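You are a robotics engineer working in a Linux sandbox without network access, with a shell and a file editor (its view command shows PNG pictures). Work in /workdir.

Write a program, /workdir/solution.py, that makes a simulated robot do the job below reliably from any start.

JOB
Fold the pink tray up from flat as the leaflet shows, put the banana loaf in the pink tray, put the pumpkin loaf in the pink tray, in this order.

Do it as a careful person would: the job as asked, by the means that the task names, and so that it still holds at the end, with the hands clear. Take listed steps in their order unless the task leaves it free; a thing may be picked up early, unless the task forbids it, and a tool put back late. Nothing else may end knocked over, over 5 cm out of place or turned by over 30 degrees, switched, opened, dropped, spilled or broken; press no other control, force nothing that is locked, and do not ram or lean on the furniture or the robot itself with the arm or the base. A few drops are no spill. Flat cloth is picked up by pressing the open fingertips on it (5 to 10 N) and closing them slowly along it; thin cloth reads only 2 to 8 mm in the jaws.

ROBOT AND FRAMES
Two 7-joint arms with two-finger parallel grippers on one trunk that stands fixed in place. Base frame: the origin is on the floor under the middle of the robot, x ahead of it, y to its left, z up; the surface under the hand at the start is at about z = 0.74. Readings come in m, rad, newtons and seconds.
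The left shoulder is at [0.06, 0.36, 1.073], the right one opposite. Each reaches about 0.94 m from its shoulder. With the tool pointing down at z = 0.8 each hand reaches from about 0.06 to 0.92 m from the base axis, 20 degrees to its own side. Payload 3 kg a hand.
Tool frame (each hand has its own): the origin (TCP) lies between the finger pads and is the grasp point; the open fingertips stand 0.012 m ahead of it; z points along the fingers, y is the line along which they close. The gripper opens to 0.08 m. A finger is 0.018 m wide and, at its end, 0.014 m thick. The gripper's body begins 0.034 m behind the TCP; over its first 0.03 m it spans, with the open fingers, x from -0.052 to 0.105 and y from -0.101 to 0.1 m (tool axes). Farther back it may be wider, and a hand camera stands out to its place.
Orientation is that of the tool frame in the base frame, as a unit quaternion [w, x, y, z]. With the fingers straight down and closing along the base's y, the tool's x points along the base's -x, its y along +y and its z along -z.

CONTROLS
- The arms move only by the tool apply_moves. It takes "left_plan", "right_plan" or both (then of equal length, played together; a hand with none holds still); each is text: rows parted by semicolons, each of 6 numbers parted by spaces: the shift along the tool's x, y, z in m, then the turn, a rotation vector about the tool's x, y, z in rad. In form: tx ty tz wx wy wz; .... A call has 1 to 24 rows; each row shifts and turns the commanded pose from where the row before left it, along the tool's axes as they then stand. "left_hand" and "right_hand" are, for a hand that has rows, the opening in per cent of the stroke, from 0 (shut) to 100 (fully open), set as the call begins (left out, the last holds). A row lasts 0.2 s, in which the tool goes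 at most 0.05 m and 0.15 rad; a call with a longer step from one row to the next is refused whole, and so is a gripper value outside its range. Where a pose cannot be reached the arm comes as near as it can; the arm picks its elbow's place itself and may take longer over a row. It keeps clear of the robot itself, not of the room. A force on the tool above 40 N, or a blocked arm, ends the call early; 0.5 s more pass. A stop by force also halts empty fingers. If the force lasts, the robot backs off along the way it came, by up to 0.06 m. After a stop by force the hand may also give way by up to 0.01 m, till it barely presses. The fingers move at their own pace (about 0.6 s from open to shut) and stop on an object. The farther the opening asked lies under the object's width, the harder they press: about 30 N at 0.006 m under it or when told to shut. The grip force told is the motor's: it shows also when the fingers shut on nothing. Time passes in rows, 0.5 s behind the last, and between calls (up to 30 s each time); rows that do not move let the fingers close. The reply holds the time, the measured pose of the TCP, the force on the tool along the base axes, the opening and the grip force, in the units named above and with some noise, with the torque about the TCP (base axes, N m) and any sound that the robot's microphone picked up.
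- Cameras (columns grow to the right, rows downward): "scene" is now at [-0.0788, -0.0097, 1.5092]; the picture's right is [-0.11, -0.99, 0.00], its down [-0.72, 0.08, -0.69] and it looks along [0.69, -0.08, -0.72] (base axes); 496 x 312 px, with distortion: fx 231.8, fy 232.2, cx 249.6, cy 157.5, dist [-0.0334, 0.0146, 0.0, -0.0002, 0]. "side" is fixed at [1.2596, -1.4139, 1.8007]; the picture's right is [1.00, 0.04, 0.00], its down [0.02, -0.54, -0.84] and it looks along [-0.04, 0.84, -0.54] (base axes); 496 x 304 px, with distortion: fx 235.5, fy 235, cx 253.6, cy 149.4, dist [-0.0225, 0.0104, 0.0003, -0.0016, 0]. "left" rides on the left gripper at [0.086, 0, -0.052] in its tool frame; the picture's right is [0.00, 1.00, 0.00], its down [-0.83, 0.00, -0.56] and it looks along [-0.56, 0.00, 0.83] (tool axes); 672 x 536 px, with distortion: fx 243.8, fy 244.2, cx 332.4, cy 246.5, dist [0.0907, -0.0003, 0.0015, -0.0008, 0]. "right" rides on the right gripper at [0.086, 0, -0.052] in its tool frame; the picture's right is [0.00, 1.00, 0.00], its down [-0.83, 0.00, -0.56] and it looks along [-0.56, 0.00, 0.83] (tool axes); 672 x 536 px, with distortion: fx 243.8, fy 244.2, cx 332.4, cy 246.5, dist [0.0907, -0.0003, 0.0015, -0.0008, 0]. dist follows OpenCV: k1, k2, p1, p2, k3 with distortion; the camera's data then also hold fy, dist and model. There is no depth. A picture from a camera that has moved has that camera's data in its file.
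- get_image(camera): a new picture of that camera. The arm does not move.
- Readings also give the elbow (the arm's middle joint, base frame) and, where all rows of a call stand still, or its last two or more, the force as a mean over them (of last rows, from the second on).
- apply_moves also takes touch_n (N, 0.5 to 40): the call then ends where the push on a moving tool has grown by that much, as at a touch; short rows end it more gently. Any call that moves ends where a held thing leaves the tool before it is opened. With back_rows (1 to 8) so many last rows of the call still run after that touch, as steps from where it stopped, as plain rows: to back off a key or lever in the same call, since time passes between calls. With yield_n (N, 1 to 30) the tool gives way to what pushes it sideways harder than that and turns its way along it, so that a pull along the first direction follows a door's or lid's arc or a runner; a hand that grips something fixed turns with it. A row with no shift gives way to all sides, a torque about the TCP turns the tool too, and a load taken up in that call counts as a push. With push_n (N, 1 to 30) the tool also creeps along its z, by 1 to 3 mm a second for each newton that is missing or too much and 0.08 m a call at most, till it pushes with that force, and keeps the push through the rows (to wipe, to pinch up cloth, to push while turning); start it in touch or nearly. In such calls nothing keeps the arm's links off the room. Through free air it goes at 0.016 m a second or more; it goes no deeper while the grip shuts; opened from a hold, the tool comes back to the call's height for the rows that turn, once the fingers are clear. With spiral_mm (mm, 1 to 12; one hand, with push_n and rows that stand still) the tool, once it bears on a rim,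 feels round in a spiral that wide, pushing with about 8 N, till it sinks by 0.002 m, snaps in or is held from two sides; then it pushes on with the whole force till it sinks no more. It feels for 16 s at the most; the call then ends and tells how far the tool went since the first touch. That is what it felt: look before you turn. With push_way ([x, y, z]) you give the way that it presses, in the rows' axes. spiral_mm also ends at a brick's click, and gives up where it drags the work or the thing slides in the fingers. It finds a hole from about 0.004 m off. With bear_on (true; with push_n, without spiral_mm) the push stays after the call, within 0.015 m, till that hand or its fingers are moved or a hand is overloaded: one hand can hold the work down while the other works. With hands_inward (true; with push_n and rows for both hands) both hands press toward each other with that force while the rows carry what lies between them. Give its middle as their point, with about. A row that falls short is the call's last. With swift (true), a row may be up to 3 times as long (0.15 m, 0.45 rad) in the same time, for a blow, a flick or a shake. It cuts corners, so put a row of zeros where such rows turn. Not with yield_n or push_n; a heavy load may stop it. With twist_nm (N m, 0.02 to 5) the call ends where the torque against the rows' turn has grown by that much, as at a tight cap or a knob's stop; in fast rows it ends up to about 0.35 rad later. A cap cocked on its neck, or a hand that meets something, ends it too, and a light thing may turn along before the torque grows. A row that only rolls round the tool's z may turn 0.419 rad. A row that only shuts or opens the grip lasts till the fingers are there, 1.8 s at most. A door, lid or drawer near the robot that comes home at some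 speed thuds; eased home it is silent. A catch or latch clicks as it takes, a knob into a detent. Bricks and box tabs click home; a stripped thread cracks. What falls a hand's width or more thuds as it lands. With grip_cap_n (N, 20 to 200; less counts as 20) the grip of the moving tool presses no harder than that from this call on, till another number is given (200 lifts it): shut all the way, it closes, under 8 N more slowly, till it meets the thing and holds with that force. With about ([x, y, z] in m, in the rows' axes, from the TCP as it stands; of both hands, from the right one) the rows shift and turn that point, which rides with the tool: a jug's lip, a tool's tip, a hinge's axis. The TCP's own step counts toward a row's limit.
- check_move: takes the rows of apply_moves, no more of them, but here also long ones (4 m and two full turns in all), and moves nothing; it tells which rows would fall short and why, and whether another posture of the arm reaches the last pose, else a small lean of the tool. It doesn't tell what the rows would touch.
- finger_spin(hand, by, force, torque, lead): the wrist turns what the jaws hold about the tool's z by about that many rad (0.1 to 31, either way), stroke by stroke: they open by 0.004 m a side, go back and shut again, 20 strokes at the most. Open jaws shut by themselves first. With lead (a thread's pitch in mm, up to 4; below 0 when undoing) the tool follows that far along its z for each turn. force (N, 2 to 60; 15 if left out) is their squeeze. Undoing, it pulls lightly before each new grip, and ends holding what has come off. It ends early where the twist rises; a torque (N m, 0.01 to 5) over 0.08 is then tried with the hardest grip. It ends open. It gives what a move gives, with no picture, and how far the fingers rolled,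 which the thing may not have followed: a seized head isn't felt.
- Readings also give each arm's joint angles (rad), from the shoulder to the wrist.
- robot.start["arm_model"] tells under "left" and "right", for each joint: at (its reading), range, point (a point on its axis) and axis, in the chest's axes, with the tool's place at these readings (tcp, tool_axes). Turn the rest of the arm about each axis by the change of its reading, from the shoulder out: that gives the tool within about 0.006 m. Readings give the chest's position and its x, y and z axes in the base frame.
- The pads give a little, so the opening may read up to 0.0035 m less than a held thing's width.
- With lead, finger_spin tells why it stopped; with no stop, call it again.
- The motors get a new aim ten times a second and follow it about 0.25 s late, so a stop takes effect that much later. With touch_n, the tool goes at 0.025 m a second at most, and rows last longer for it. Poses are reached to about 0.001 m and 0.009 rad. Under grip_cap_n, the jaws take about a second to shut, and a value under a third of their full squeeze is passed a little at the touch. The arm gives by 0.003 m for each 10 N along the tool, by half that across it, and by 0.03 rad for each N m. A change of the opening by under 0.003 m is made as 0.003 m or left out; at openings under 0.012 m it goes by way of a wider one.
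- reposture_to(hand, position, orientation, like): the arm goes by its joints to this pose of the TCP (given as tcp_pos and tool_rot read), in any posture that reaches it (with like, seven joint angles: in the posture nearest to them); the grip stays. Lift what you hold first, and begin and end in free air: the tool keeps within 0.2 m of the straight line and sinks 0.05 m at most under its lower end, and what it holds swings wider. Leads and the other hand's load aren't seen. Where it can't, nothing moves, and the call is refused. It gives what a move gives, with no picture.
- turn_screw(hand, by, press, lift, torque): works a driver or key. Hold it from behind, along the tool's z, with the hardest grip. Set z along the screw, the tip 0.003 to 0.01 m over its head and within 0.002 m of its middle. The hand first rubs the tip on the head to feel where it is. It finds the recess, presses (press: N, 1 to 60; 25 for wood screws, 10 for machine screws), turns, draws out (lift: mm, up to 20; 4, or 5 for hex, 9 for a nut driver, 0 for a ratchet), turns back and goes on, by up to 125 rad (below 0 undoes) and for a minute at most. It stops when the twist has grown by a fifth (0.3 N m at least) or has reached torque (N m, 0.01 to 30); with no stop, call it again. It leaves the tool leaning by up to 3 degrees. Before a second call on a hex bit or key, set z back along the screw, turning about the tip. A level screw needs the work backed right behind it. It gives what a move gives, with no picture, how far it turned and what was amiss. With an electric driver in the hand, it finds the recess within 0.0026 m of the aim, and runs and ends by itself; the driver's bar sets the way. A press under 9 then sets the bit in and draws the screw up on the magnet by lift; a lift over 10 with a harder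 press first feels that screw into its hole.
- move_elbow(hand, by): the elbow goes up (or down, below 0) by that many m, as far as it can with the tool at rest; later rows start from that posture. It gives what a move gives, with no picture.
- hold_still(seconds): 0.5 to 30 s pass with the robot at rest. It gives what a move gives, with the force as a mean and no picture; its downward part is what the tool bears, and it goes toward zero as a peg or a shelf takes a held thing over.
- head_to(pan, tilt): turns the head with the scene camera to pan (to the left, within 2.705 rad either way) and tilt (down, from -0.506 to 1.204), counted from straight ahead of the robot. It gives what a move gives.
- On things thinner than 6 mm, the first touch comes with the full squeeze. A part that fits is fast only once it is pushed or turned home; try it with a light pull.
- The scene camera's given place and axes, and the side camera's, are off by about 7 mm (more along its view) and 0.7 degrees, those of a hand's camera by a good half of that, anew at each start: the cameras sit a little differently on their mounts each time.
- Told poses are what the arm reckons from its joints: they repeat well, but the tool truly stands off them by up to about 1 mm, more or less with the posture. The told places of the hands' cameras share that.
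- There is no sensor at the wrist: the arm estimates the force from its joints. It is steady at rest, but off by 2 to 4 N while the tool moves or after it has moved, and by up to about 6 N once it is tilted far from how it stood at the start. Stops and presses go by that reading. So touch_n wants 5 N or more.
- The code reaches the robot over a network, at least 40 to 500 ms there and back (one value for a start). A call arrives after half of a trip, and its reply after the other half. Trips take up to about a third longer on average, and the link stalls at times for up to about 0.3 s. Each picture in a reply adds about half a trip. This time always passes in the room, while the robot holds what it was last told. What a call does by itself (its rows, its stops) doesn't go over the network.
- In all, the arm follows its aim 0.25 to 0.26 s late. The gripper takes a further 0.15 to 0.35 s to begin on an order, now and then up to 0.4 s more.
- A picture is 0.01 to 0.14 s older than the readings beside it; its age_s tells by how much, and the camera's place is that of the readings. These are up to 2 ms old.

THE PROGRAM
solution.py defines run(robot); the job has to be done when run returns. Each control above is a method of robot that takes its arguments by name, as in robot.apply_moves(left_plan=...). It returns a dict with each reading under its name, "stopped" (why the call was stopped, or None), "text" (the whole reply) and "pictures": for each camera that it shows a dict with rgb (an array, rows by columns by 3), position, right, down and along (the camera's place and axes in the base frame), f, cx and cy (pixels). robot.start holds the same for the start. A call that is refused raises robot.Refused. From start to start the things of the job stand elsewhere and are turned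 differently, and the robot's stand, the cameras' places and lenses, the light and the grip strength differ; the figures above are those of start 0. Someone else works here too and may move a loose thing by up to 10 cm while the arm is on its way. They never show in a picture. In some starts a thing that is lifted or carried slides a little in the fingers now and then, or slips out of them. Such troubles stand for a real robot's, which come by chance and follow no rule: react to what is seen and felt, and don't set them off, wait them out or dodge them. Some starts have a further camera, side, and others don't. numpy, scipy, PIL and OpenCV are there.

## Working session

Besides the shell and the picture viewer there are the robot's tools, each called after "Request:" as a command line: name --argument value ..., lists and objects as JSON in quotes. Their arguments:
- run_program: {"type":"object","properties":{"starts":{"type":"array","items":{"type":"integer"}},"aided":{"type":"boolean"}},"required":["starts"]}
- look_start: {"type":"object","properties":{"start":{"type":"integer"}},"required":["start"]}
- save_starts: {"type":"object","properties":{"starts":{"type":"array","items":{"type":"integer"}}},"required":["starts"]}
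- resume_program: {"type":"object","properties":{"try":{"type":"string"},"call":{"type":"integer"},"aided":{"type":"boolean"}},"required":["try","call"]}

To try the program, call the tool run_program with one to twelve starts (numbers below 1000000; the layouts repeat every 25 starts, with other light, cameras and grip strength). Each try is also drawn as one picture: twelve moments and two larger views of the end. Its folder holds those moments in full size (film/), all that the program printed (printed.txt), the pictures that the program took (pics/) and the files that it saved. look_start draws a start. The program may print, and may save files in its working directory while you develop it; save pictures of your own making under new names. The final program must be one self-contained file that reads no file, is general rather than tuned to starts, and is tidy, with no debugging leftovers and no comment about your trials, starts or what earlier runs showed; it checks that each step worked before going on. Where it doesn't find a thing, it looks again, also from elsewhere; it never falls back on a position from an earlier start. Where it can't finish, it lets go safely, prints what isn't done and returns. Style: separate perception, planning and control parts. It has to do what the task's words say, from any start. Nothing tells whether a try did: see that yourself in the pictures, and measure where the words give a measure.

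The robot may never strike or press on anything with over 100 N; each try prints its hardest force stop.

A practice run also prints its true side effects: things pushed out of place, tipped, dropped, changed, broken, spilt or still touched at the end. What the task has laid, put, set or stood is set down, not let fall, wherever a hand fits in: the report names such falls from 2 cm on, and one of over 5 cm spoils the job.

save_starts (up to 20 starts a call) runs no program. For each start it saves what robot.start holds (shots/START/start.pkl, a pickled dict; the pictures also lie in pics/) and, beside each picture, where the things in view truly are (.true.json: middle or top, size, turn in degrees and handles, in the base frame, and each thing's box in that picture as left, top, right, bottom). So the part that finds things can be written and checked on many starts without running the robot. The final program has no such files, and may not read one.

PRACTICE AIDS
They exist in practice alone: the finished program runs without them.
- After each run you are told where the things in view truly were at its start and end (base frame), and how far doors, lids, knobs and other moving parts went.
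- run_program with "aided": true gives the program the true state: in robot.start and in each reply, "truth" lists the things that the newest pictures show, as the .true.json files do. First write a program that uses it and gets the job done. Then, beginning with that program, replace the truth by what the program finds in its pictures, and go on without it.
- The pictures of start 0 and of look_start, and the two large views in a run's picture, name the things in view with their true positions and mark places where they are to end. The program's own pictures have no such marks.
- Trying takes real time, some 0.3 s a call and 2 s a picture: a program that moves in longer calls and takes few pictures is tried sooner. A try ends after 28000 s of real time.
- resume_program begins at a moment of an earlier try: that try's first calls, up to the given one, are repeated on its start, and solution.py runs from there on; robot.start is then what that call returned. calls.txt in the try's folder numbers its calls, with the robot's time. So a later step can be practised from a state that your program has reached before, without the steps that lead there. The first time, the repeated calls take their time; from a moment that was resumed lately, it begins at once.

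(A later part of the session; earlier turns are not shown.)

```bash
cd /workdir && cat src/b_perception.py
```

```text
# ======================================================================================
# Perception
# ======================================================================================

FINGER_ROW = 305            # the fingers and the hand fill a hand camera's picture below this row
WOOD = np.array([1.22, 1.0, 0.72], np.float32)      # the table's colour after white balance
MOUNT_SPREAD = np.array([0.003, 0.003, 0.005, 0.4, 0.4, 0.4])   # how far a camera may sit off its told place
TRAY_MISFIT = 0.35          # the most that a drawn model may disagree with the picture
LOAF_MISFIT = 0.9


class View:
    """A hand camera's picture, undistorted and white-balanced on the table."""

    def __init__(self, picture, mount):
        self.focal = np.array([picture["f"], picture["fy"]])
        self.centre = np.array([picture["cx"], picture["cy"]])
        self.told_position = np.asarray(picture["position"], float)
        self.told_axes = np.array([picture["right"], picture["down"], picture["along"]], float).T
        self.remount(mount)

        matrix = np.array([[self.focal[0], 0, self.centre[0]], [0, self.focal[1], self.centre[1]], [0, 0, 1]])
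        size = (picture["rgb"].shape[1], FINGER_ROW)
        maps = cv2.initUndistortRectifyMap(matrix, np.asarray(picture["dist"], float), None, matrix, size, cv2.CV_32F)
        rgb = cv2.GaussianBlur(picture["rgb"].astype(np.float32), (0, 0), 0.7) + 4
        rgb = cv2.remap(rgb, *maps, cv2.INTER_LINEAR, borderMode=cv2.BORDER_REPLICATE)
        self.valid = (maps[0] >= 0) & (maps[0] <= size[0] - 1) & (maps[1] >= 0)
        red, blue = np.log(rgb[..., 0] / rgb[..., 1]), np.log(rgb[..., 2] / rgb[..., 1])
        wood = (red > 0) & (red < 0.38) & (blue > -0.55) & (blue < -0.15) & (rgb[..., 1] > 60)
        self.rgb = rgb * WOOD / (np.median(rgb[wood], axis=0) if wood.sum() > 500 else WOOD * 130)

    def remount(self, mount):
        """Corrects the camera's told place by a shift and a turn along its own axes."""
        self.position = self.told_position + self.told_axes @ mount[:3]
        self.axes = self.told_axes @ rotation(mount[3:])

    def project(self, points):
        seen = (np.asarray(points) - self.position) @ self.axes
        return self.centre + self.focal * seen[..., :2] / np.maximum(seen[..., 2:], 0.01)

    def cast(self, pixels, height):
        """Where the rays through the pixels meet the level at that height over the table."""
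        flat = (np.asarray(pixels, float) - self.centre) / self.focal
        rays = np.concatenate([flat, np.ones_like(flat[..., :1])], axis=-1) @ self.axes.T
        return self.position + rays * (TABLE_Z + height - self.position[2]) / np.minimum(rays[..., 2:], -0.05)

    def ignore(self, loaf):
        """Leaves out what a loaf covers."""
        hull = np.clip(self.project(outline(self, loaf, LOAF_SHAPE)[0][0]), -2000, 2000).astype(np.int32)
        self._leave_out(cv2.fillConvexPoly(np.zeros(self.valid.shape, np.uint8), hull, 1), 6)

    def ignore_murk(self):
        """Leaves out what hides the card's colour inside the tray: crust, its tinted light and deep shade."""
        red, green, blue = cv2.split(cv2.GaussianBlur(self.rgb, (0, 0), 1.5))
        murk = (red > 1.55 * green) & (blue < 0.86 * green) | (green < 0.16)
        self._leave_out(murk.astype(np.uint8), 2)

    def _leave_out(self, mask, margin):
        self.valid &= cv2.dilate(mask, np.ones((2 * margin + 1,) * 2)) == 0

    def pinkness(self):
        """1 on the card's pink faces, lit or shaded, and 0 elsewhere."""
        red, green, blue = cv2.split(self.rgb)
        pink = (1.12 * red - 2 * green + 0.88 * blue) / (green + 0.3) * ramp(blue / green, 0.76, 0.84)
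        return even_out(pink, 0.1, 0.15)

    def brownness(self):
        """1 on crust, which is redder than the table and less blue than the card, and 0 elsewhere."""
        red, green, blue = cv2.split(self.rgb)
        bluish = (blue + 0.005) / green + 0.16 * ramp(red / green, 1.45, 1.9)
        return even_out((red - WOOD[0] * green) / (green + 0.15) * ramp(bluish, 0.92, 0.8), 0.1, 0.22)

    def sample(self, image, points):
        """An image of this view at a grid of points; 0 where they are not seen."""
        pixels = self.project(points).astype(np.float32)
        return cv2.remap(image.astype(np.float32), pixels[..., 0], pixels[..., 1], cv2.INTER_LINEAR)


def even_out(strength, faint, clear):
    """Scales a colour's strength by its peak nearby, so that edges lie at one half in any light."""
    peak = cv2.dilate(cv2.GaussianBlur(strength, (0, 0), 0.8), np.ones((7, 7)))
    return ramp(strength / np.maximum(peak, faint), 0.2, 0.8) * ramp(peak, faint, clear)


def ramp(values, low, high):
    return np.clip((values - low) / (high - low), 0, 1)


class Comparison:
    """A map of a view, round some points, against which models are drawn at a coarseness in pixels."""

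    def __init__(self, view, observed, points, coarseness):
        self.view, self.coarseness = view, coarseness
        pixels, size = view.project(points), np.array(observed.shape[::-1])
        self.corner = np.clip(pixels.min(axis=0) - 8 * coarseness - 12, 0, size - 32).astype(int)
        far = np.clip(pixels.max(axis=0) + 8 * coarseness + 12, self.corner + 32, size).astype(int)
        self.size = (far - self.corner) // coarseness
        far = self.corner + self.size * coarseness
        window = np.s_[self.corner[1]:far[1], self.corner[0]:far[0]]
        self.observed = self._reduce(observed[window])
        self.weight = self._reduce(view.valid[window]) ** 4

    def _reduce(self, image):
        small = cv2.resize(image.astype(np.float32), tuple(self.size.tolist()), interpolation=cv2.INTER_AREA)
        return cv2.GaussianBlur(small, (0, 0), 0.9)

    def draw(self, faces):
        """Paints (corners, shade) faces in their order, at three times the resolution."""
        canvas = np.zeros(3 * self.size[::-1], np.uint8)
        pixels = self.view.project(np.concatenate([corners for corners, _ in faces]))
        pixels = np.clip(((pixels - self.corner + 0.5) * 3 / self.coarseness - 0.5) * 16, -2e5, 2e5)
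        pixels, first = np.rint(pixels).astype(np.int32), 0
        for corners, shade in faces:
            cv2.fillConvexPoly(canvas, pixels[first:first + len(corners)], 255 * shade, shift=4)
            first += len(corners)
        return self._reduce(canvas) / 255

    def residual(self, faces):
        return ((self.draw(faces) - self.observed) * self.weight).ravel()

    def misfit(self, faces):
        """The share of the model's outline that disagrees with the map, in units of the coarseness."""
        drawn = self.draw(faces)
        near = cv2.dilate(drawn, np.ones((5, 5))) * self.weight
        rim = (near * (1 - cv2.erode(drawn, np.ones((5, 5))))).sum() / 4
        return ((drawn - self.observed) ** 2 * near).sum() / rim if rim > 20 else np.inf


def descend(residual, values, steps, rounds):
    """Damped Gauss-Newton; steps are the changes that move the drawing by about a pixel."""
    values, free = np.array(values, float), np.flatnonzero(steps)
    trials = np.diag(steps)[free]
    for _ in range(rounds):
        slopes = np.array([residual(values + trial) - residual(values - trial) for trial in trials]) / 2
        change = -np.linalg.solve(slopes @ slopes.T + 0.05 * np.eye(len(free)), slopes @ residual(values))
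        values += np.clip(change, -3, 3) @ trials
        if np.abs(change).max() < 0.1:
            break
    return values


# Outlines of the panels as (out from the crease, along the crease); True marks a cut edge to the next corner.
FLOOR_PANEL = [(-0.079, -0.083, False), (0.079, -0.083, False), (0.079, 0.083, False), (-0.079, 0.083, False)]
WALL_PANEL = [(0, -0.08, False), (0.053, -0.08, True), (0.053, 0.08, False), (0, 0.08, False)]
EAR_PANEL = [(0, 0.0023, True), (0.073, 0.0023, True), (0.076, 0.005, True), (0.076, 0.035, True),
             (0.0505, 0.048, True), (0, 0.0515, False)]
FLAP_PANELS = [[(0, -near, True), (length, -far, last), (length, far, True), (0, near, False)]
               for length, near, far, last in ((0.053, 0.081, 0.081, False), (0.0075, 0.078, 0.078, False),
                                               (0.0515, 0.077, 0.073, True))]


def tray_panels(tray):
    """Each panel as (outline, origin, first axis, second axis, normal) in the base frame."""
    frame = tray.frame
    yield FLOOR_PANEL, frame.to_base(UP * CARD / 2), frame.axes[:, 0], frame.axes[:, 1], UP
    for side, folds in enumerate(tray.folds):
        cos, sin = cos_sin(frame.yaw + 90 * side)
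        out, along = np.array([cos, sin, 0]), np.array([-sin, cos, 0])
        if side in END_SIDES:
            hinge = frame.origin + WALL_HINGE * out + UP * CARD / 2
            cos, sin = cos_sin(folds[0])
            rise, normal = cos * out + sin * UP, cos * UP - sin * out
            yield WALL_PANEL, hinge, rise, along, normal
            for sign, (cos, sin) in zip((-1, 1), map(cos_sin, folds[1:])):
                yield (EAR_PANEL, hinge + sign * WALL_HINGE * along, sign * cos * along + sin * normal, rise,
                       cos * normal - sign * sin * along)
        else:
            hinge = frame.origin + FLAP_HINGE * out + UP * CARD / 2
            for outline, (cos, sin) in zip(FLAP_PANELS, map(cos_sin, np.cumsum(folds))):
                rise = cos * out + sin * UP
                yield outline, hinge, rise, along, cos * UP - sin * out
                hinge = hinge + outline[1][0] * rise


def tray_faces(tray, eye):
    """The tray's faces turned to the eye as (corners, 1 for pink or 0), lowest first."""
    faces = []
    for outline, origin, first, second, normal in tray_panels(tray):
        flat = np.array(outline)[:, :2]
        middle = origin + flat @ [first, second]
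        half = normal * np.copysign(CARD / 2, normal @ (eye - origin))
        faces.append((middle + half, 1))
        eye_x, eye_y = first @ (eye - origin), second @ (eye - origin)
        for index, (x, y, cut) in enumerate(outline):
            after = (index + 1) % len(outline)
            if (outline[after][1] - y) * (eye_x - x) > (outline[after][0] - x) * (eye_y - y):
                faces.append((middle[[index, after, after, index]] + [half, half, -half, -half], int(not cut)))
    return sorted(faces, key=lambda face: face[0][:, 2].sum() / len(face[0]))


def as_values(tray):
    return np.concatenate([tray.frame.xy, [tray.frame.yaw], tray.folds.ravel()])


def as_tray(values):
    return Tray(Frame(*values[:3]), np.reshape(values[3:15], (4, 3)))


def compare_tray(view, pink, tray, coarseness):
    corners = np.concatenate([corners for corners, _ in tray_faces(tray, view.position)])
    return Comparison(view, pink, corners, coarseness)


def refine_tray(view, pink, tray, loose, coarseness, rounds):
    """Fits the tray's place and the folds marked in loose."""
    comparison = compare_tray(view, pink, tray, coarseness)
    steps = np.concatenate([[0.001, 0.001, 0.4], loose.ravel() * 1.0]) * coarseness
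    return as_tray(descend(lambda values: comparison.residual(tray_faces(as_tray(values), view.position)),
                           as_values(tray), steps, rounds))


def tray_misfit(view, pink, tray, coarseness=2):
    return compare_tray(view, pink, tray, coarseness).misfit(tray_faces(tray, view.position))


def scan_folds(view, pink, tray, side):
    """Tries the folds of one side through their range and keeps what fits best."""
    comparison = compare_tray(view, pink, Tray(tray.frame), 2)

    def best(rows):
        trials = [tray.with_side(side, row) for row in [tray.folds[side], *rows]]
        return min(trials, key=lambda trial: np.square(comparison.residual(tray_faces(trial, view.position))).sum())

    if side in FLAP_SIDES:
        return best([(outer, curl, curl) for outer in range(0, 91, 10) for curl in (0, 25, 50, 70, 90)])
    for fold in range(3):
        tray = best([np.where(np.arange(3) == fold, angle, tray.folds[side]) for angle in range(0, 120, 5)])
    return tray


def settle_tray(view, pink, tray, sides):
    """Fits the tray's place and the folds of those sides, from coarse to fine."""
    loose = np.zeros((4, 3), bool)
    tray = refine_tray(view, pink, tray, loose, 4, 6)
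    loose[sides] = True
    for _ in range(2):
        for side in sides:
            tray = scan_folds(view, pink, tray, side)
        tray = refine_tray(view, pink, tray, loose, 2, 4)
    return refine_tray(view, pink, tray, loose, 1, 5)


def search_tray(view, pink, expected):
    """The best place for a tray with the expected folds on the largest pink patch in the view."""
    folds = expected.folds
    span = 90 if np.abs(folds - np.roll(folds, 2, axis=0)).max() < 10 else 180
    count, labels, stats, _ = cv2.connectedComponentsWithStats(((pink > 0.5) & view.valid).astype(np.uint8))
    if count < 2 or stats[1:, cv2.CC_STAT_AREA].max() < 1500:
        return None
    rows, columns = np.nonzero(labels == 1 + np.argmax(stats[1:, cv2.CC_STAT_AREA]))
    points = view.cast(np.c_[columns, rows], 0.02 * folds.any())
    middle = np.average(points, axis=0, weights=np.linalg.norm(points - view.position, axis=1) ** 3)
    rigid = np.zeros((4, 3), bool)
    trials = [refine_tray(view, pink, Tray(Frame(*middle[:2], expected.frame.yaw + turn), folds), rigid, 8, 12)
              for turn in range(10 - span, span, 20)]
    trials = [refine_tray(view, pink, trial, rigid, 3, 4)
              for trial in sorted(trials, key=lambda trial: tray_misfit(view, pink, trial, 8))[:6]]
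    return min(trials, key=lambda trial: tray_misfit(view, pink, trial))


def find_blank(view):
    """The flat blank, as well as a camera finds it before its mount is known; else None."""
    pink = view.pinkness()
    tray = search_tray(view, pink, Tray(Frame(0, 0, 0)))
    return tray if tray is not None and tray_misfit(view, pink, tray, 4) < 2 * TRAY_MISFIT else None


def track_tray(view, expected, worked=()):
    """The tray near where it is expected, else anywhere in the view, else with other folds; or None.

    worked lists the sides whose folds have changed since they were last seen.
    """
    pink = view.pinkness()

    def misfit(tray):
        return tray_misfit(view, pink, tray)

    best = settle_tray(view, pink, expected, list(worked))
    if misfit(best) > TRAY_MISFIT / 2:
        found = search_tray(view, pink, expected)
        if found is not None:
            found = settle_tray(view, pink, found, list(worked))
            best = found if misfit(found) < 0.8 * misfit(best) else best
    if TRAY_MISFIT < misfit(best) < np.inf and not all(best.is_rolled(side) for side in FLAP_SIDES):
        best = settle_tray(view, pink, best, list(range(4)))
    return best if misfit(best) <= TRAY_MISFIT else None


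def calibrate(views, tray):
    """Fits a camera's mount to its views of the flat blank. Returns mount, tray and worst misfit."""
    pinks, mount = [view.pinkness() for view in views], np.zeros(6)
    for coarseness in (4, 2, 1):
        comparisons = [compare_tray(view, pink, tray, coarseness) for view, pink in zip(views, pinks)]

        def residual(values):
            parts = [values[3:] / MOUNT_SPREAD * 1.5]
            for view, comparison in zip(views, comparisons):
                view.remount(values[3:])
                parts.append(comparison.residual(tray_faces(Tray(Frame(*values[:3])), view.position)))
            return np.concatenate(parts)

        steps = np.array([0.001, 0.001, 0.4, 0.001, 0.001, 0.002, 0.2, 0.2, 0.3]) * coarseness
        values = descend(residual, [*tray.frame.xy, tray.frame.yaw, *mount], steps, 8)
        tray, mount = Tray(Frame(*values[:3])), values[3:]
    for view in views:
        view.remount(mount)
    return mount, tray, max(tray_misfit(view, pink, tray) for view, pink in zip(views, pinks))


def rounded_section(height, half_length, half_width, radius):
    corner = np.array([cos_sin(angle) for angle in (0, 45, 90)]) * radius + [half_length - radius, half_width - radius]
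    return [(x * sign_x, y * sign_y, height) for x, y in corner for sign_x in (-1, 1) for sign_y in (-1, 1)]


LOAF_SHAPE = np.concatenate([rounded_section(0, 0.049, 0.021, 0), rounded_section(0.033, 0.0545, 0.026, 0),
                             rounded_section(0.0415, 0.0485, 0.0217, 0.015), rounded_section(0.046, 0.04, 0.012, 0.006)])
SQUEEZED_SHAPE = LOAF_SHAPE * [1, 0.955, 1]
BAND_SHAPE = np.concatenate([rounded_section(height, 0.025, 0.033, 0) for height in (0, 0.05)])
LYING, ANYWHERE, IN_THE_JAWS = (1, 1, 1, 0), (1, 1, 1, 1), (1, 0, 0, 1)     # what is free of x, y, yaw and height


def outline(view, loaf, shape):
    corners = loaf.frame.to_base(shape + UP * loaf.base)
    hull = cv2.convexHull(view.project(corners).astype(np.float32), returnPoints=False)
    return [(corners[hull.ravel()], 1)]


def compare_loaf(view, brown, loaf, coarseness):
    """The paper band's colour varies, so only the crust on either side of it is compared."""
    comparison = Comparison(view, brown, outline(view, loaf, LOAF_SHAPE)[0][0], coarseness)
    comparison.weight *= 1 - comparison.draw(outline(view, loaf, BAND_SHAPE))
    return comparison


def refine_loaf(view, brown, loaf, freedom, shape=LOAF_SHAPE):
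    """Fits a loaf along those of its (x, y, yaw, height) that are free. Returns it and its misfit."""
    def shifted(values):
        return Loaf(loaf.frame.moved(*values[:3]), loaf.base + values[3])

    pixel = np.linalg.norm(loaf.frame.to_base(UP * (loaf.base + 0.03)) - view.position) / view.focal[0]
    for size in (0.004, 0.002, 0.001):
        comparison = compare_loaf(view, brown, loaf, int(np.clip(size / pixel + 0.5, 1, 12)))
        loaf = shifted(descend(lambda values: comparison.residual(outline(view, shifted(values), shape)),
                               np.zeros(4), np.array([1, 1, 1000, 1]) * freedom * size, 6))
    comparison = compare_loaf(view, brown, loaf, int(np.clip(0.002 / pixel + 0.5, 1, 12)))
    return loaf, comparison.misfit(outline(view, loaf, shape))


def support_height(view, frame):
    """The height of what a loaf lies on, by the colour round it: tray, board or table."""
    ring = np.array([[(0.07 * cos, 0.04 * sin, 0.004) for cos, sin in map(cos_sin, range(0, 360, 5))]])
    seen, pink, brown, pale = (view.sample(image, frame.to_base(ring)) for image in (
        view.valid, view.pinkness(), view.brownness(), view.rgb[..., 2] > 0.79 * view.rgb[..., 1]))
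    bare = (seen * (1 - brown)).sum()
    if (pink * seen).sum() > 0.4 * bare:
        return CARD
    return BOARD_HEIGHT if (pale * seen).sum() > 0.12 * bare else 0.0


def track_loaf(view, expected, freedom, shape=LOAF_SHAPE):
    """The loaf if it is within a finger's width or so of where it is expected; else None."""
    loaf, misfit = refine_loaf(view, view.brownness(), expected, freedom, shape)
    near = loaf.frame.distance(expected.frame) < 0.025 and abs(loaf.base - expected.base) < 0.025
    return loaf if near and misfit < LOAF_MISFIT else None


def loaf_candidates(view, brown):
    """Frames at which a plan of the table shows two crust ends with a warm band between them."""
    cell = 0.003
    x, y = np.meshgrid(np.arange(0.4, 1.05, cell), np.arange(-0.7, 0.5, cell))
    level = np.dstack([x, y, np.full_like(x, TABLE_Z + 0.04)])
    crust = view.sample(brown * view.valid, level)
    pale = view.sample(ramp(view.rgb[..., 2] / view.rgb[..., 1], 0.74, 0.84), level)
    offsets = np.dstack(np.meshgrid(*[np.arange(-27, 28) * cell] * 2))
    yaws, scores = range(0, 180, 10), []
    for yaw in yaws:
        along, across = np.abs(offsets @ rotation(UP * yaw)[:2, :2]).transpose(2, 0, 1)
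        ends = (along > 0.025) & (along < 0.05) & (across < 0.022)
        band = (along < 0.017) & (across < 0.02)
        around = (along < 0.078) & (across < 0.048) & ((along > 0.064) | (across > 0.034))
        scores.append(cv2.filter2D(crust, -1, ends / ends.sum() - around / around.sum())
                      - cv2.filter2D(pale, -1, band / band.sum()))
    best, turned = np.max(scores, axis=0), np.argmax(scores, axis=0)
    for _ in range(5):
        peak = np.unravel_index(np.argmax(best), best.shape)
        if best[peak] < 0.3:
            return
        yield Frame(x[peak], y[peak], yaws[turned[peak]])
        best[np.hypot(x - x[peak], y - y[peak]) < 0.04] = 0


def loaf_name(view, loaf):
    """The banana loaf has a yellow band and the pumpkin loaf an orange one; None if no band is seen."""
    x, y = np.meshgrid(np.linspace(-0.012, 0.012, 10), np.linspace(-0.022, 0.022, 16))
    patches = [loaf.frame.to_base(np.dstack([x + along, y, loaf.base + LOAF_HEIGHT - 20 * y ** 2]))
               for along in (0, -0.038, 0.038)]
    if min(view.sample(view.valid, patch).mean() for patch in patches) < 0.7:
        return None
    (red, green, blue), *ends = (np.median(view.sample(view.rgb, patch), axis=(0, 1)) for patch in patches)
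    if red < 0.75 or blue > 0.78 * green or green < 1.35 * np.mean(ends, axis=0)[1]:
        return None
    return "pumpkin" if red > 1.22 * green else "banana"


def find_loaves(view):
    """The loaves that lie in the view, by name."""
    brown, found = view.brownness(), {}
    fits = [refine_loaf(view, brown, Loaf(frame, support_height(view, frame)), LYING)
            for frame in loaf_candidates(view, brown)]
    for loaf, misfit in sorted(fits, key=lambda fit: fit[1]):
        name = loaf_name(view, loaf) if misfit < LOAF_MISFIT else None
        if name is not None and all(loaf.frame.distance(other.frame) > 0.04 for other in found.values()):
            found.setdefault(name, loaf)
    return found


def find_edge(views):
    """The table's front edge, where dark floor turns to wood, as a frame with x inward; or None."""
    inward, along = np.meshgrid(np.arange(0.36, 0.64, 0.001), np.arange(-0.15, 0.45, 0.004))
    grid = np.dstack([inward, along, np.zeros_like(along)])
    images = [np.where(view.valid, view.rgb[..., 1], 0) for view in views]
    best_rise, edge = 0.25, None
    for yaw in np.arange(-8, 8.1, 0.5):
        frame = Frame(0, 0, yaw)
        green = np.concatenate([view.sample(image, frame.to_base(grid)) for view, image in zip(views, images)])
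        seen = cv2.erode((green > 0).astype(np.uint8), np.ones((3, 13)))[:, 3:-3]
        rise = np.minimum(np.log((green[:, 6:] + 0.1) / (green[:, :-6] + 0.1)), 0.8)
        rise = np.convolve((rise * seen).sum(axis=0) / (seen.sum(axis=0) + 20), np.array([1, 2, 3, 2, 1]) / 9, "same")
        if rise.max() > best_rise:
            best_rise, edge = rise.max(), frame.moved(inward[0, np.argmax(rise) + 3])
    return edge


class Eyes:
    """The two hand cameras and what is known of their mounts."""

    def __init__(self, robot):
        self.robot = robot
        self.mounts = {hand: np.zeros(6) for hand in SHOULDERS}

    def view(self, hand):
        return View(self.robot.get_image(camera=hand)["pictures"][hand], self.mounts[hand])
```

```bash
cd /workdir && cat src/d_control.py
```

```text
# ======================================================================================
# Control
# ======================================================================================

UPRIGHT_POSTURE = [0, -0.2, 0, 2.4, 0, 0.8, 0]      # joint angles with the elbow straight up


class Arms:
    """Turns poses into rows for the two arms, checks them and watches the replies."""

    def __init__(self, robot):
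        self.robot = robot
        self.reading = robot.start
        self.aim = {hand: self.measured(hand, 180) for hand in SHOULDERS}
        self.way_out = {}       # per hand, a shift that frees it before it may rise
        self.clicks = 0

    def measured(self, hand, near_heading=None):
        near = self.aim[hand].heading if near_heading is None else near_heading
        return Pose.from_reading(self.reading[hand + "_tcp_pos"], self.reading[hand + "_tool_rot"], near)

    def opening(self, hand):
        return self.reading[hand + "_opening"]

    def move(self, paths, step=0.04, turn=7.5, still=0, openings=None, **options):
        """Plays a list of poses for each hand in paths, by at most step and turn a row.

        Returns whether a touch that the options ask for ended it; any other stop is a Setback.
        """
        rows = self._interpolate(paths, step, turn, still)
        for hand, opening in (openings or {}).items():
            options[hand + "_hand"] = opening / 0.08 * 100
        for first in range(0, len(rows), 24):
            batch = rows[first:first + 24]
            plans = {hand + "_plan": self._plan(hand, batch) for hand in paths}
            if "would fall short" in self.robot.check_move(**plans)["text"]:
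                raise Setback("a pose is out of reach")
            reply = self._take(self.robot.apply_moves(**plans, **options))
            self.aim.update(batch[-1])
            if reply["stopped"] or "out of reach" in reply["text"]:
                self.aim = {hand: self.measured(hand) for hand in self.aim}
                reason = reply["stopped"] or "an arm fell short of its pose"
                if "as much as was asked" in reason:
                    return True
                raise (Slip if "held thing" in reason else Setback)(reason)
        return False

    def follow(self, hand, poses, opening=None, **options):
        return self.move({hand: poses}, openings=None if opening is None else {hand: opening}, **options)

    def shift(self, hand, offset, **options):
        return self.follow(hand, [self.aim[hand].shifted(offset)], **options)

    def feel_along(self, hand, poses, force=10):
        """Follows poses where nothing should be in the way, slowly enough to stop at a touch."""
        if self.follow(hand, poses, step=0.012, touch_n=force):
            raise Setback("something is in the hand's way")

    def travel(self, hand, pose, opening=None, still=0):
        """Goes to a pose in free air, rising first and keeping high until it is over it."""
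        now = self.aim[hand]
        height = max(HOVER, pose.tip_height)
        path = [now.shifted(UP * max(0, height - now.tip_height))] if now.tip_height < HOVER - 0.01 else []
        path += [pose.shifted(UP * (height - pose.tip_height)), pose]
        self.follow(hand, path, opening, still=still)

    def straighten(self, hand):
        """Brings an elbow that has wandered sideways back up, with the hand upright and in free air."""
        forearm_roll, pose = self.reading[hand + "_joint angles"][4], self.aim[hand]
        if abs(forearm_roll) > 0.15:
            with suppress(self.robot.Refused):
                self._take(self.robot.reposture_to(hand=hand, position=pose.position.tolist(),
                                                   orientation=pose.quaternion, like=UPRIGHT_POSTURE))
            if self.reading["stopped"]:
                self.aim = {hand: self.measured(hand) for hand in self.aim}

    def set_jaws(self, hand, opening, **options):
        self.follow(hand, [self.aim[hand]], opening, still=3, **options)

    def wait(self, seconds):
        self._take(self.robot.hold_still(seconds=seconds))

    def _take(self, reply):
        self.reading = reply
        self.clicks += str(reply.get("heard", "")).count("click")
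        return reply

    def _interpolate(self, paths, step, turn, still):
        rows, last = [], {hand: self.aim[hand] for hand in paths}
        for poses in zip(*paths.values()):
            goal = dict(zip(paths, poses))
            count = max(max(np.linalg.norm(goal[hand].position - last[hand].position) / step,
                            np.hypot(goal[hand].heading - last[hand].heading,
                                     np.linalg.norm(goal[hand].lean - last[hand].lean)) / turn)
                        for hand in paths)
            count = int(np.ceil(count - 1e-6))
            rows += [{hand: last[hand].toward(goal[hand], (index + 1) / count) for hand in paths}
                     for index in range(count)]
            last = goal
        return rows + [last] * still

    def _plan(self, hand, rows):
        texts, last = [], self.aim[hand]
        for pose in (row[hand] for row in rows):
            shift = last.axes.T @ (pose.position - last.position)
            turn = np.radians(rotation_vector(last.axes.T @ pose.axes))
            texts.append(" ".join("%.6f" % value for value in (*shift, *turn)))
            last = pose
        return "; ".join(texts)


def withdraw(arms, keep_hold=False):
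    """Lets go of the card and takes both hands up, from wherever a step has left them."""
    for hand in ("right", "left"):
        if arms.measured(hand).tip_height > HOVER - 0.01:
            continue
        if hand in arms.way_out:
            arms.shift(hand, arms.way_out.pop(hand), step=0.012)
        elif 0.001 < arms.opening(hand) < 0.045 and not keep_hold:
            arms.set_jaws(hand, min(arms.opening(hand) + 0.045, 0.07), grip_cap_n=200)
        arms.shift(hand, UP * (HOVER + 0.02 - arms.aim[hand].tip_height), step=0.012)


def touch_down(arms, hand, pose, opening=0.0, force=5):
    """Comes down over a pose on the card until the fingertips feel it."""
    arms.travel(hand, pose.shifted(UP * max(0.02, HOVER - pose.tip_height)), opening)
    arms.feel_along(hand, [pose.shifted(UP * 0.013)])
    arms.follow(hand, [arms.aim[hand]], still=2)
    for _ in range(3):
        if not arms.follow(hand, [pose.shifted(UP * -0.009)], step=0.002, touch_n=force):
            break
        if arms.aim[hand].position[2] < pose.position[2] + 0.007:
            return
    raise Setback("the card was not felt where it was seen")


def hold_down(arms, hand, pose, opening=0.0):
    touch_down(arms, hand, pose, opening)
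    arms.shift(hand, UP * -0.011, step=0.003)


def pinch_wall(arms, hand, pose):
    arms.travel(hand, pose.shifted(UP * 0.06), opening=0.035)
    arms.feel_along(hand, [pose])
    arms.set_jaws(hand, 0.0)
    if not 0.001 < arms.opening(hand) < 0.006:
        raise Setback("the wall is not in the jaws")


def let_go(arms, hand):
    arms.set_jaws(hand, 0.03)
    arms.shift(hand, UP * 0.07, step=0.025)


def drag_blank(arms, frame, place):
    """Slides the blank under one fingertip's corner."""
    touch_down(arms, "left", Frame(*frame.xy, 0).pose([0, 0, CARD], 180, (8, -10, 0)))
    arms.shift("left", UP * -0.003, step=0.002)
    arms.shift("left", place.origin - frame.origin, step=0.006)
    arms.shift("left", UP * HOVER, step=0.025)


def swivel_blank(arms, frame, place):
    """Turns the blank under a fingertip of each hand."""
    paths = swivel_paths(frame, place)
    for hand, path in paths.items():
        touch_down(arms, hand, path[0])
    for hand, path in paths.items():
        depth = arms.aim[hand].position[2] - path[0].position[2] - 0.0045
        paths[hand] = [pose.shifted(UP * depth) for pose in path]
    arms.move(paths, step=0.005)
    arms.move({hand: [arms.aim[hand].shifted(UP * HOVER)] for hand in paths}, step=0.025)


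def carry_tray(arms, path):
    """Slides and turns the tray by one of its walls."""
    pinch_wall(arms, "left", path[0])
    arms.follow("left", [pose.shifted(UP * 0.001) for pose in path] + path[-1:], step=0.012, turn=6)
    let_go(arms, "left")


def lift_wall(arms, frame):
    """The left hand holds the floor down while the right one lifts the end wall from below."""
    under, stroke, back = scoop_paths(frame)
    hold_down(arms, "left", frame.pose([0.02, 0.05, CARD], 180, (-20, 6, 0), (0, FINGER_THICKNESS, TIP)))
    arms.travel("right", under[0], SCOOP_OPENING)
    arms.way_out["right"] = frame.axes @ [-0.06, 0, 0]
    arms.feel_along("right", under[1:])
    arms.follow("right", stroke, step=0.008, turn=5)
    arms.follow("right", back, step=0.012)
    del arms.way_out["right"]
    arms.move({"left": [arms.aim["left"].shifted([0, 0.02, 0.1])],
               "right": [frame.pose([-0.1, -0.2, 0.14], 270)]})


def crease_wall(arms, frame, top):
    """The right hand holds a flap down while the left one overbends the wall so that it stays up."""
    behind, stroke, back = crease_paths(frame, top)
    arms.travel("left", behind[0], opening=0.0)
    hold_down(arms, "right", frame.pose([0, -0.174, CARD], 270, (-10, 0, 0)), opening=0.08)
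    arms.feel_along("left", behind[1:])
    arms.follow("left", stroke, step=0.007)
    arms.wait(5)
    arms.follow("left", back, step=0.01)
    arms.move({hand: [arms.aim[hand].shifted(UP * rise)] for hand, rise in (("left", 0.06), ("right", 0.1))},
              step=0.025)


def tuck_ear(arms, frame, sign, wall_angle, top):
    """One hand pinches the front wall while the other overbends its ear (sign 1: left) inward."""
    worker, holder = ("left", "right") if sign > 0 else ("right", "left")
    behind, stroke, back = ear_paths(frame, sign, wall_angle, top)
    arms.travel(worker, frame.pose([-0.1, sign * 0.2, 0.13], 180 - 90 * sign, (-20 * sign, 0, 0)), 0.0)
    pinch_wall(arms, holder, wall_grip(frame, 180, 180 + 90 * sign, wall_angle, sign * 0.05, sign * 20))
    arms.follow(worker, behind[:1])
    arms.feel_along(worker, behind[1:])
    arms.follow(worker, stroke, step=0.011)
    arms.follow(worker, back, step=0.015)
    let_go(arms, holder)


def roll_flap(arms, frame):
    """The left hand pinches an end wall while the right one rolls the front flap over the ears."""
    under, lift, back = flap_lift_paths(frame)
    behind, roll = flap_roll_paths(frame)
    pinch_wall(arms, "left", wall_grip(frame, 90, 0, 87, along=-0.046, tilt=-20, radius=0.039))
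    arms.travel("right", under[0], FLAP_OPENING)
    arms.way_out["right"] = frame.axes @ [-0.04, 0, 0]
    arms.feel_along("right", under[1:])
    arms.follow("right", lift, step=0.012)
    arms.follow("right", back + behind, step=0.025)
    del arms.way_out["right"]
    arms.follow("right", roll, step=0.009, turn=4)
    let_go(arms, "left")
    arms.follow("left", [frame.pose([0.05, 0.25, 0.16], 40)])
    arms.follow("right", [latch_pose(frame)], step=0.005)


def latch_flap(arms, frame):
    """From astride the rolled flap: squeezes it, draws its tabs into the slots and presses it home.

    Returns whether the tabs were heard to click.
    """
    clicks = arms.clicks
    arms.set_jaws("right", 0.0)
    for _ in range(4):
        if arms.opening("right") > 0.0115:      # the inner wall has caught short of the outer one
            arms.set_jaws("right", FLAP_OPENING)
            arms.set_jaws("right", 0.0)
    if not 0.005 < arms.opening("right") < 0.016:
        raise Setback("the double wall is not in the jaws")
    squeezed = frame.pose([0.0033 - FLAP_HINGE, FLAP_GRIP_Y, 0.016], 270)
    arms.follow("right", [squeezed], 0.0, step=0.003, still=2, grip_cap_n=20)
    arms.shift("right", UP * -0.012, step=0.001, still=5)
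    arms.shift("right", UP * 0.008, step=0.002)
    arms.set_jaws("right", 0.03, grip_cap_n=200)
    arms.shift("right", UP * 0.075, step=0.025)
    touch_down(arms, "right", frame.pose([0.003 - FLAP_HINGE, 0, TRAY_HEIGHT], 270), force=6)
    arms.shift("right", UP * -0.014, step=0.002, still=4)
    arms.shift("right", UP * 0.07, step=0.025)
    return arms.clicks > clicks


LOAF_OPEN = 0.069
LOAF_HOLD = 0.049           # a squeeze of a few newtons, which leaves no dent
LOAF_RELEASE = 0.056


def feels_loaf(arms):
    return arms.reading["right_finger_force"] > 0.8


def close_on_loaf(arms):
    """Closes the jaws in small steps until they press lightly, and lets them come to rest."""
    for opening in LOAF_HOLD - 0.0035 * np.arange(3):
        try:
            arms.set_jaws("right", opening)
        except Slip:            # the robot may take so soft a hold for a lost one
            break
        first = arms.reading["right_finger_force"]
        arms.wait(0.6)
        if max(first, arms.reading["right_finger_force"]) > 1.3:
            break
    for _ in range(6):
        before = arms.opening("right")
        arms.wait(1.0)
        if abs(arms.opening("right") - before) < 0.0005 and arms.reading["right_finger_force"] < 7:
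            return


def set_down(arms, pose):
    """Lowers the held loaf until the hand is at the pose or the loaf rests, opens just enough and rises."""
    for slack in (0.005, 0.005, 0.014):
        with suppress(Slip):
            arms.follow("right", [pose], step=0.005, touch_n=7)
        if arms.aim["right"].tip_height < pose.tip_height + slack:
            arms.set_jaws("right", max(arms.opening("right") + 0.007, LOAF_RELEASE))
            arms.shift("right", UP * (HOVER - pose.tip_height), step=0.008)
            return
        arms.shift("right", UP * 0.002, still=2)
    raise Setback("the loaf does not go down")


def nudge_loaf(arms, frame, loaf):
    """Pushes the first loaf against an end wall, so that the fingers fit in with the second."""
    beside, push, back = nudge_path(frame, loaf)
    arms.travel("right", beside[0], opening=0.0, still=2)
    arms.feel_along("right", beside[1:], force=7)
    arms.follow("right", push, step=0.003, touch_n=7)
    arms.follow("right", back, step=0.012)


def straddle_flap(arms, frame):
    """Brings the open right hand down astride a flap that is rolled but not latched."""
    arms.travel("right", latch_pose(frame).shifted(UP * 0.07), FLAP_OPENING)
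    arms.feel_along("right", [latch_pose(frame)])
```

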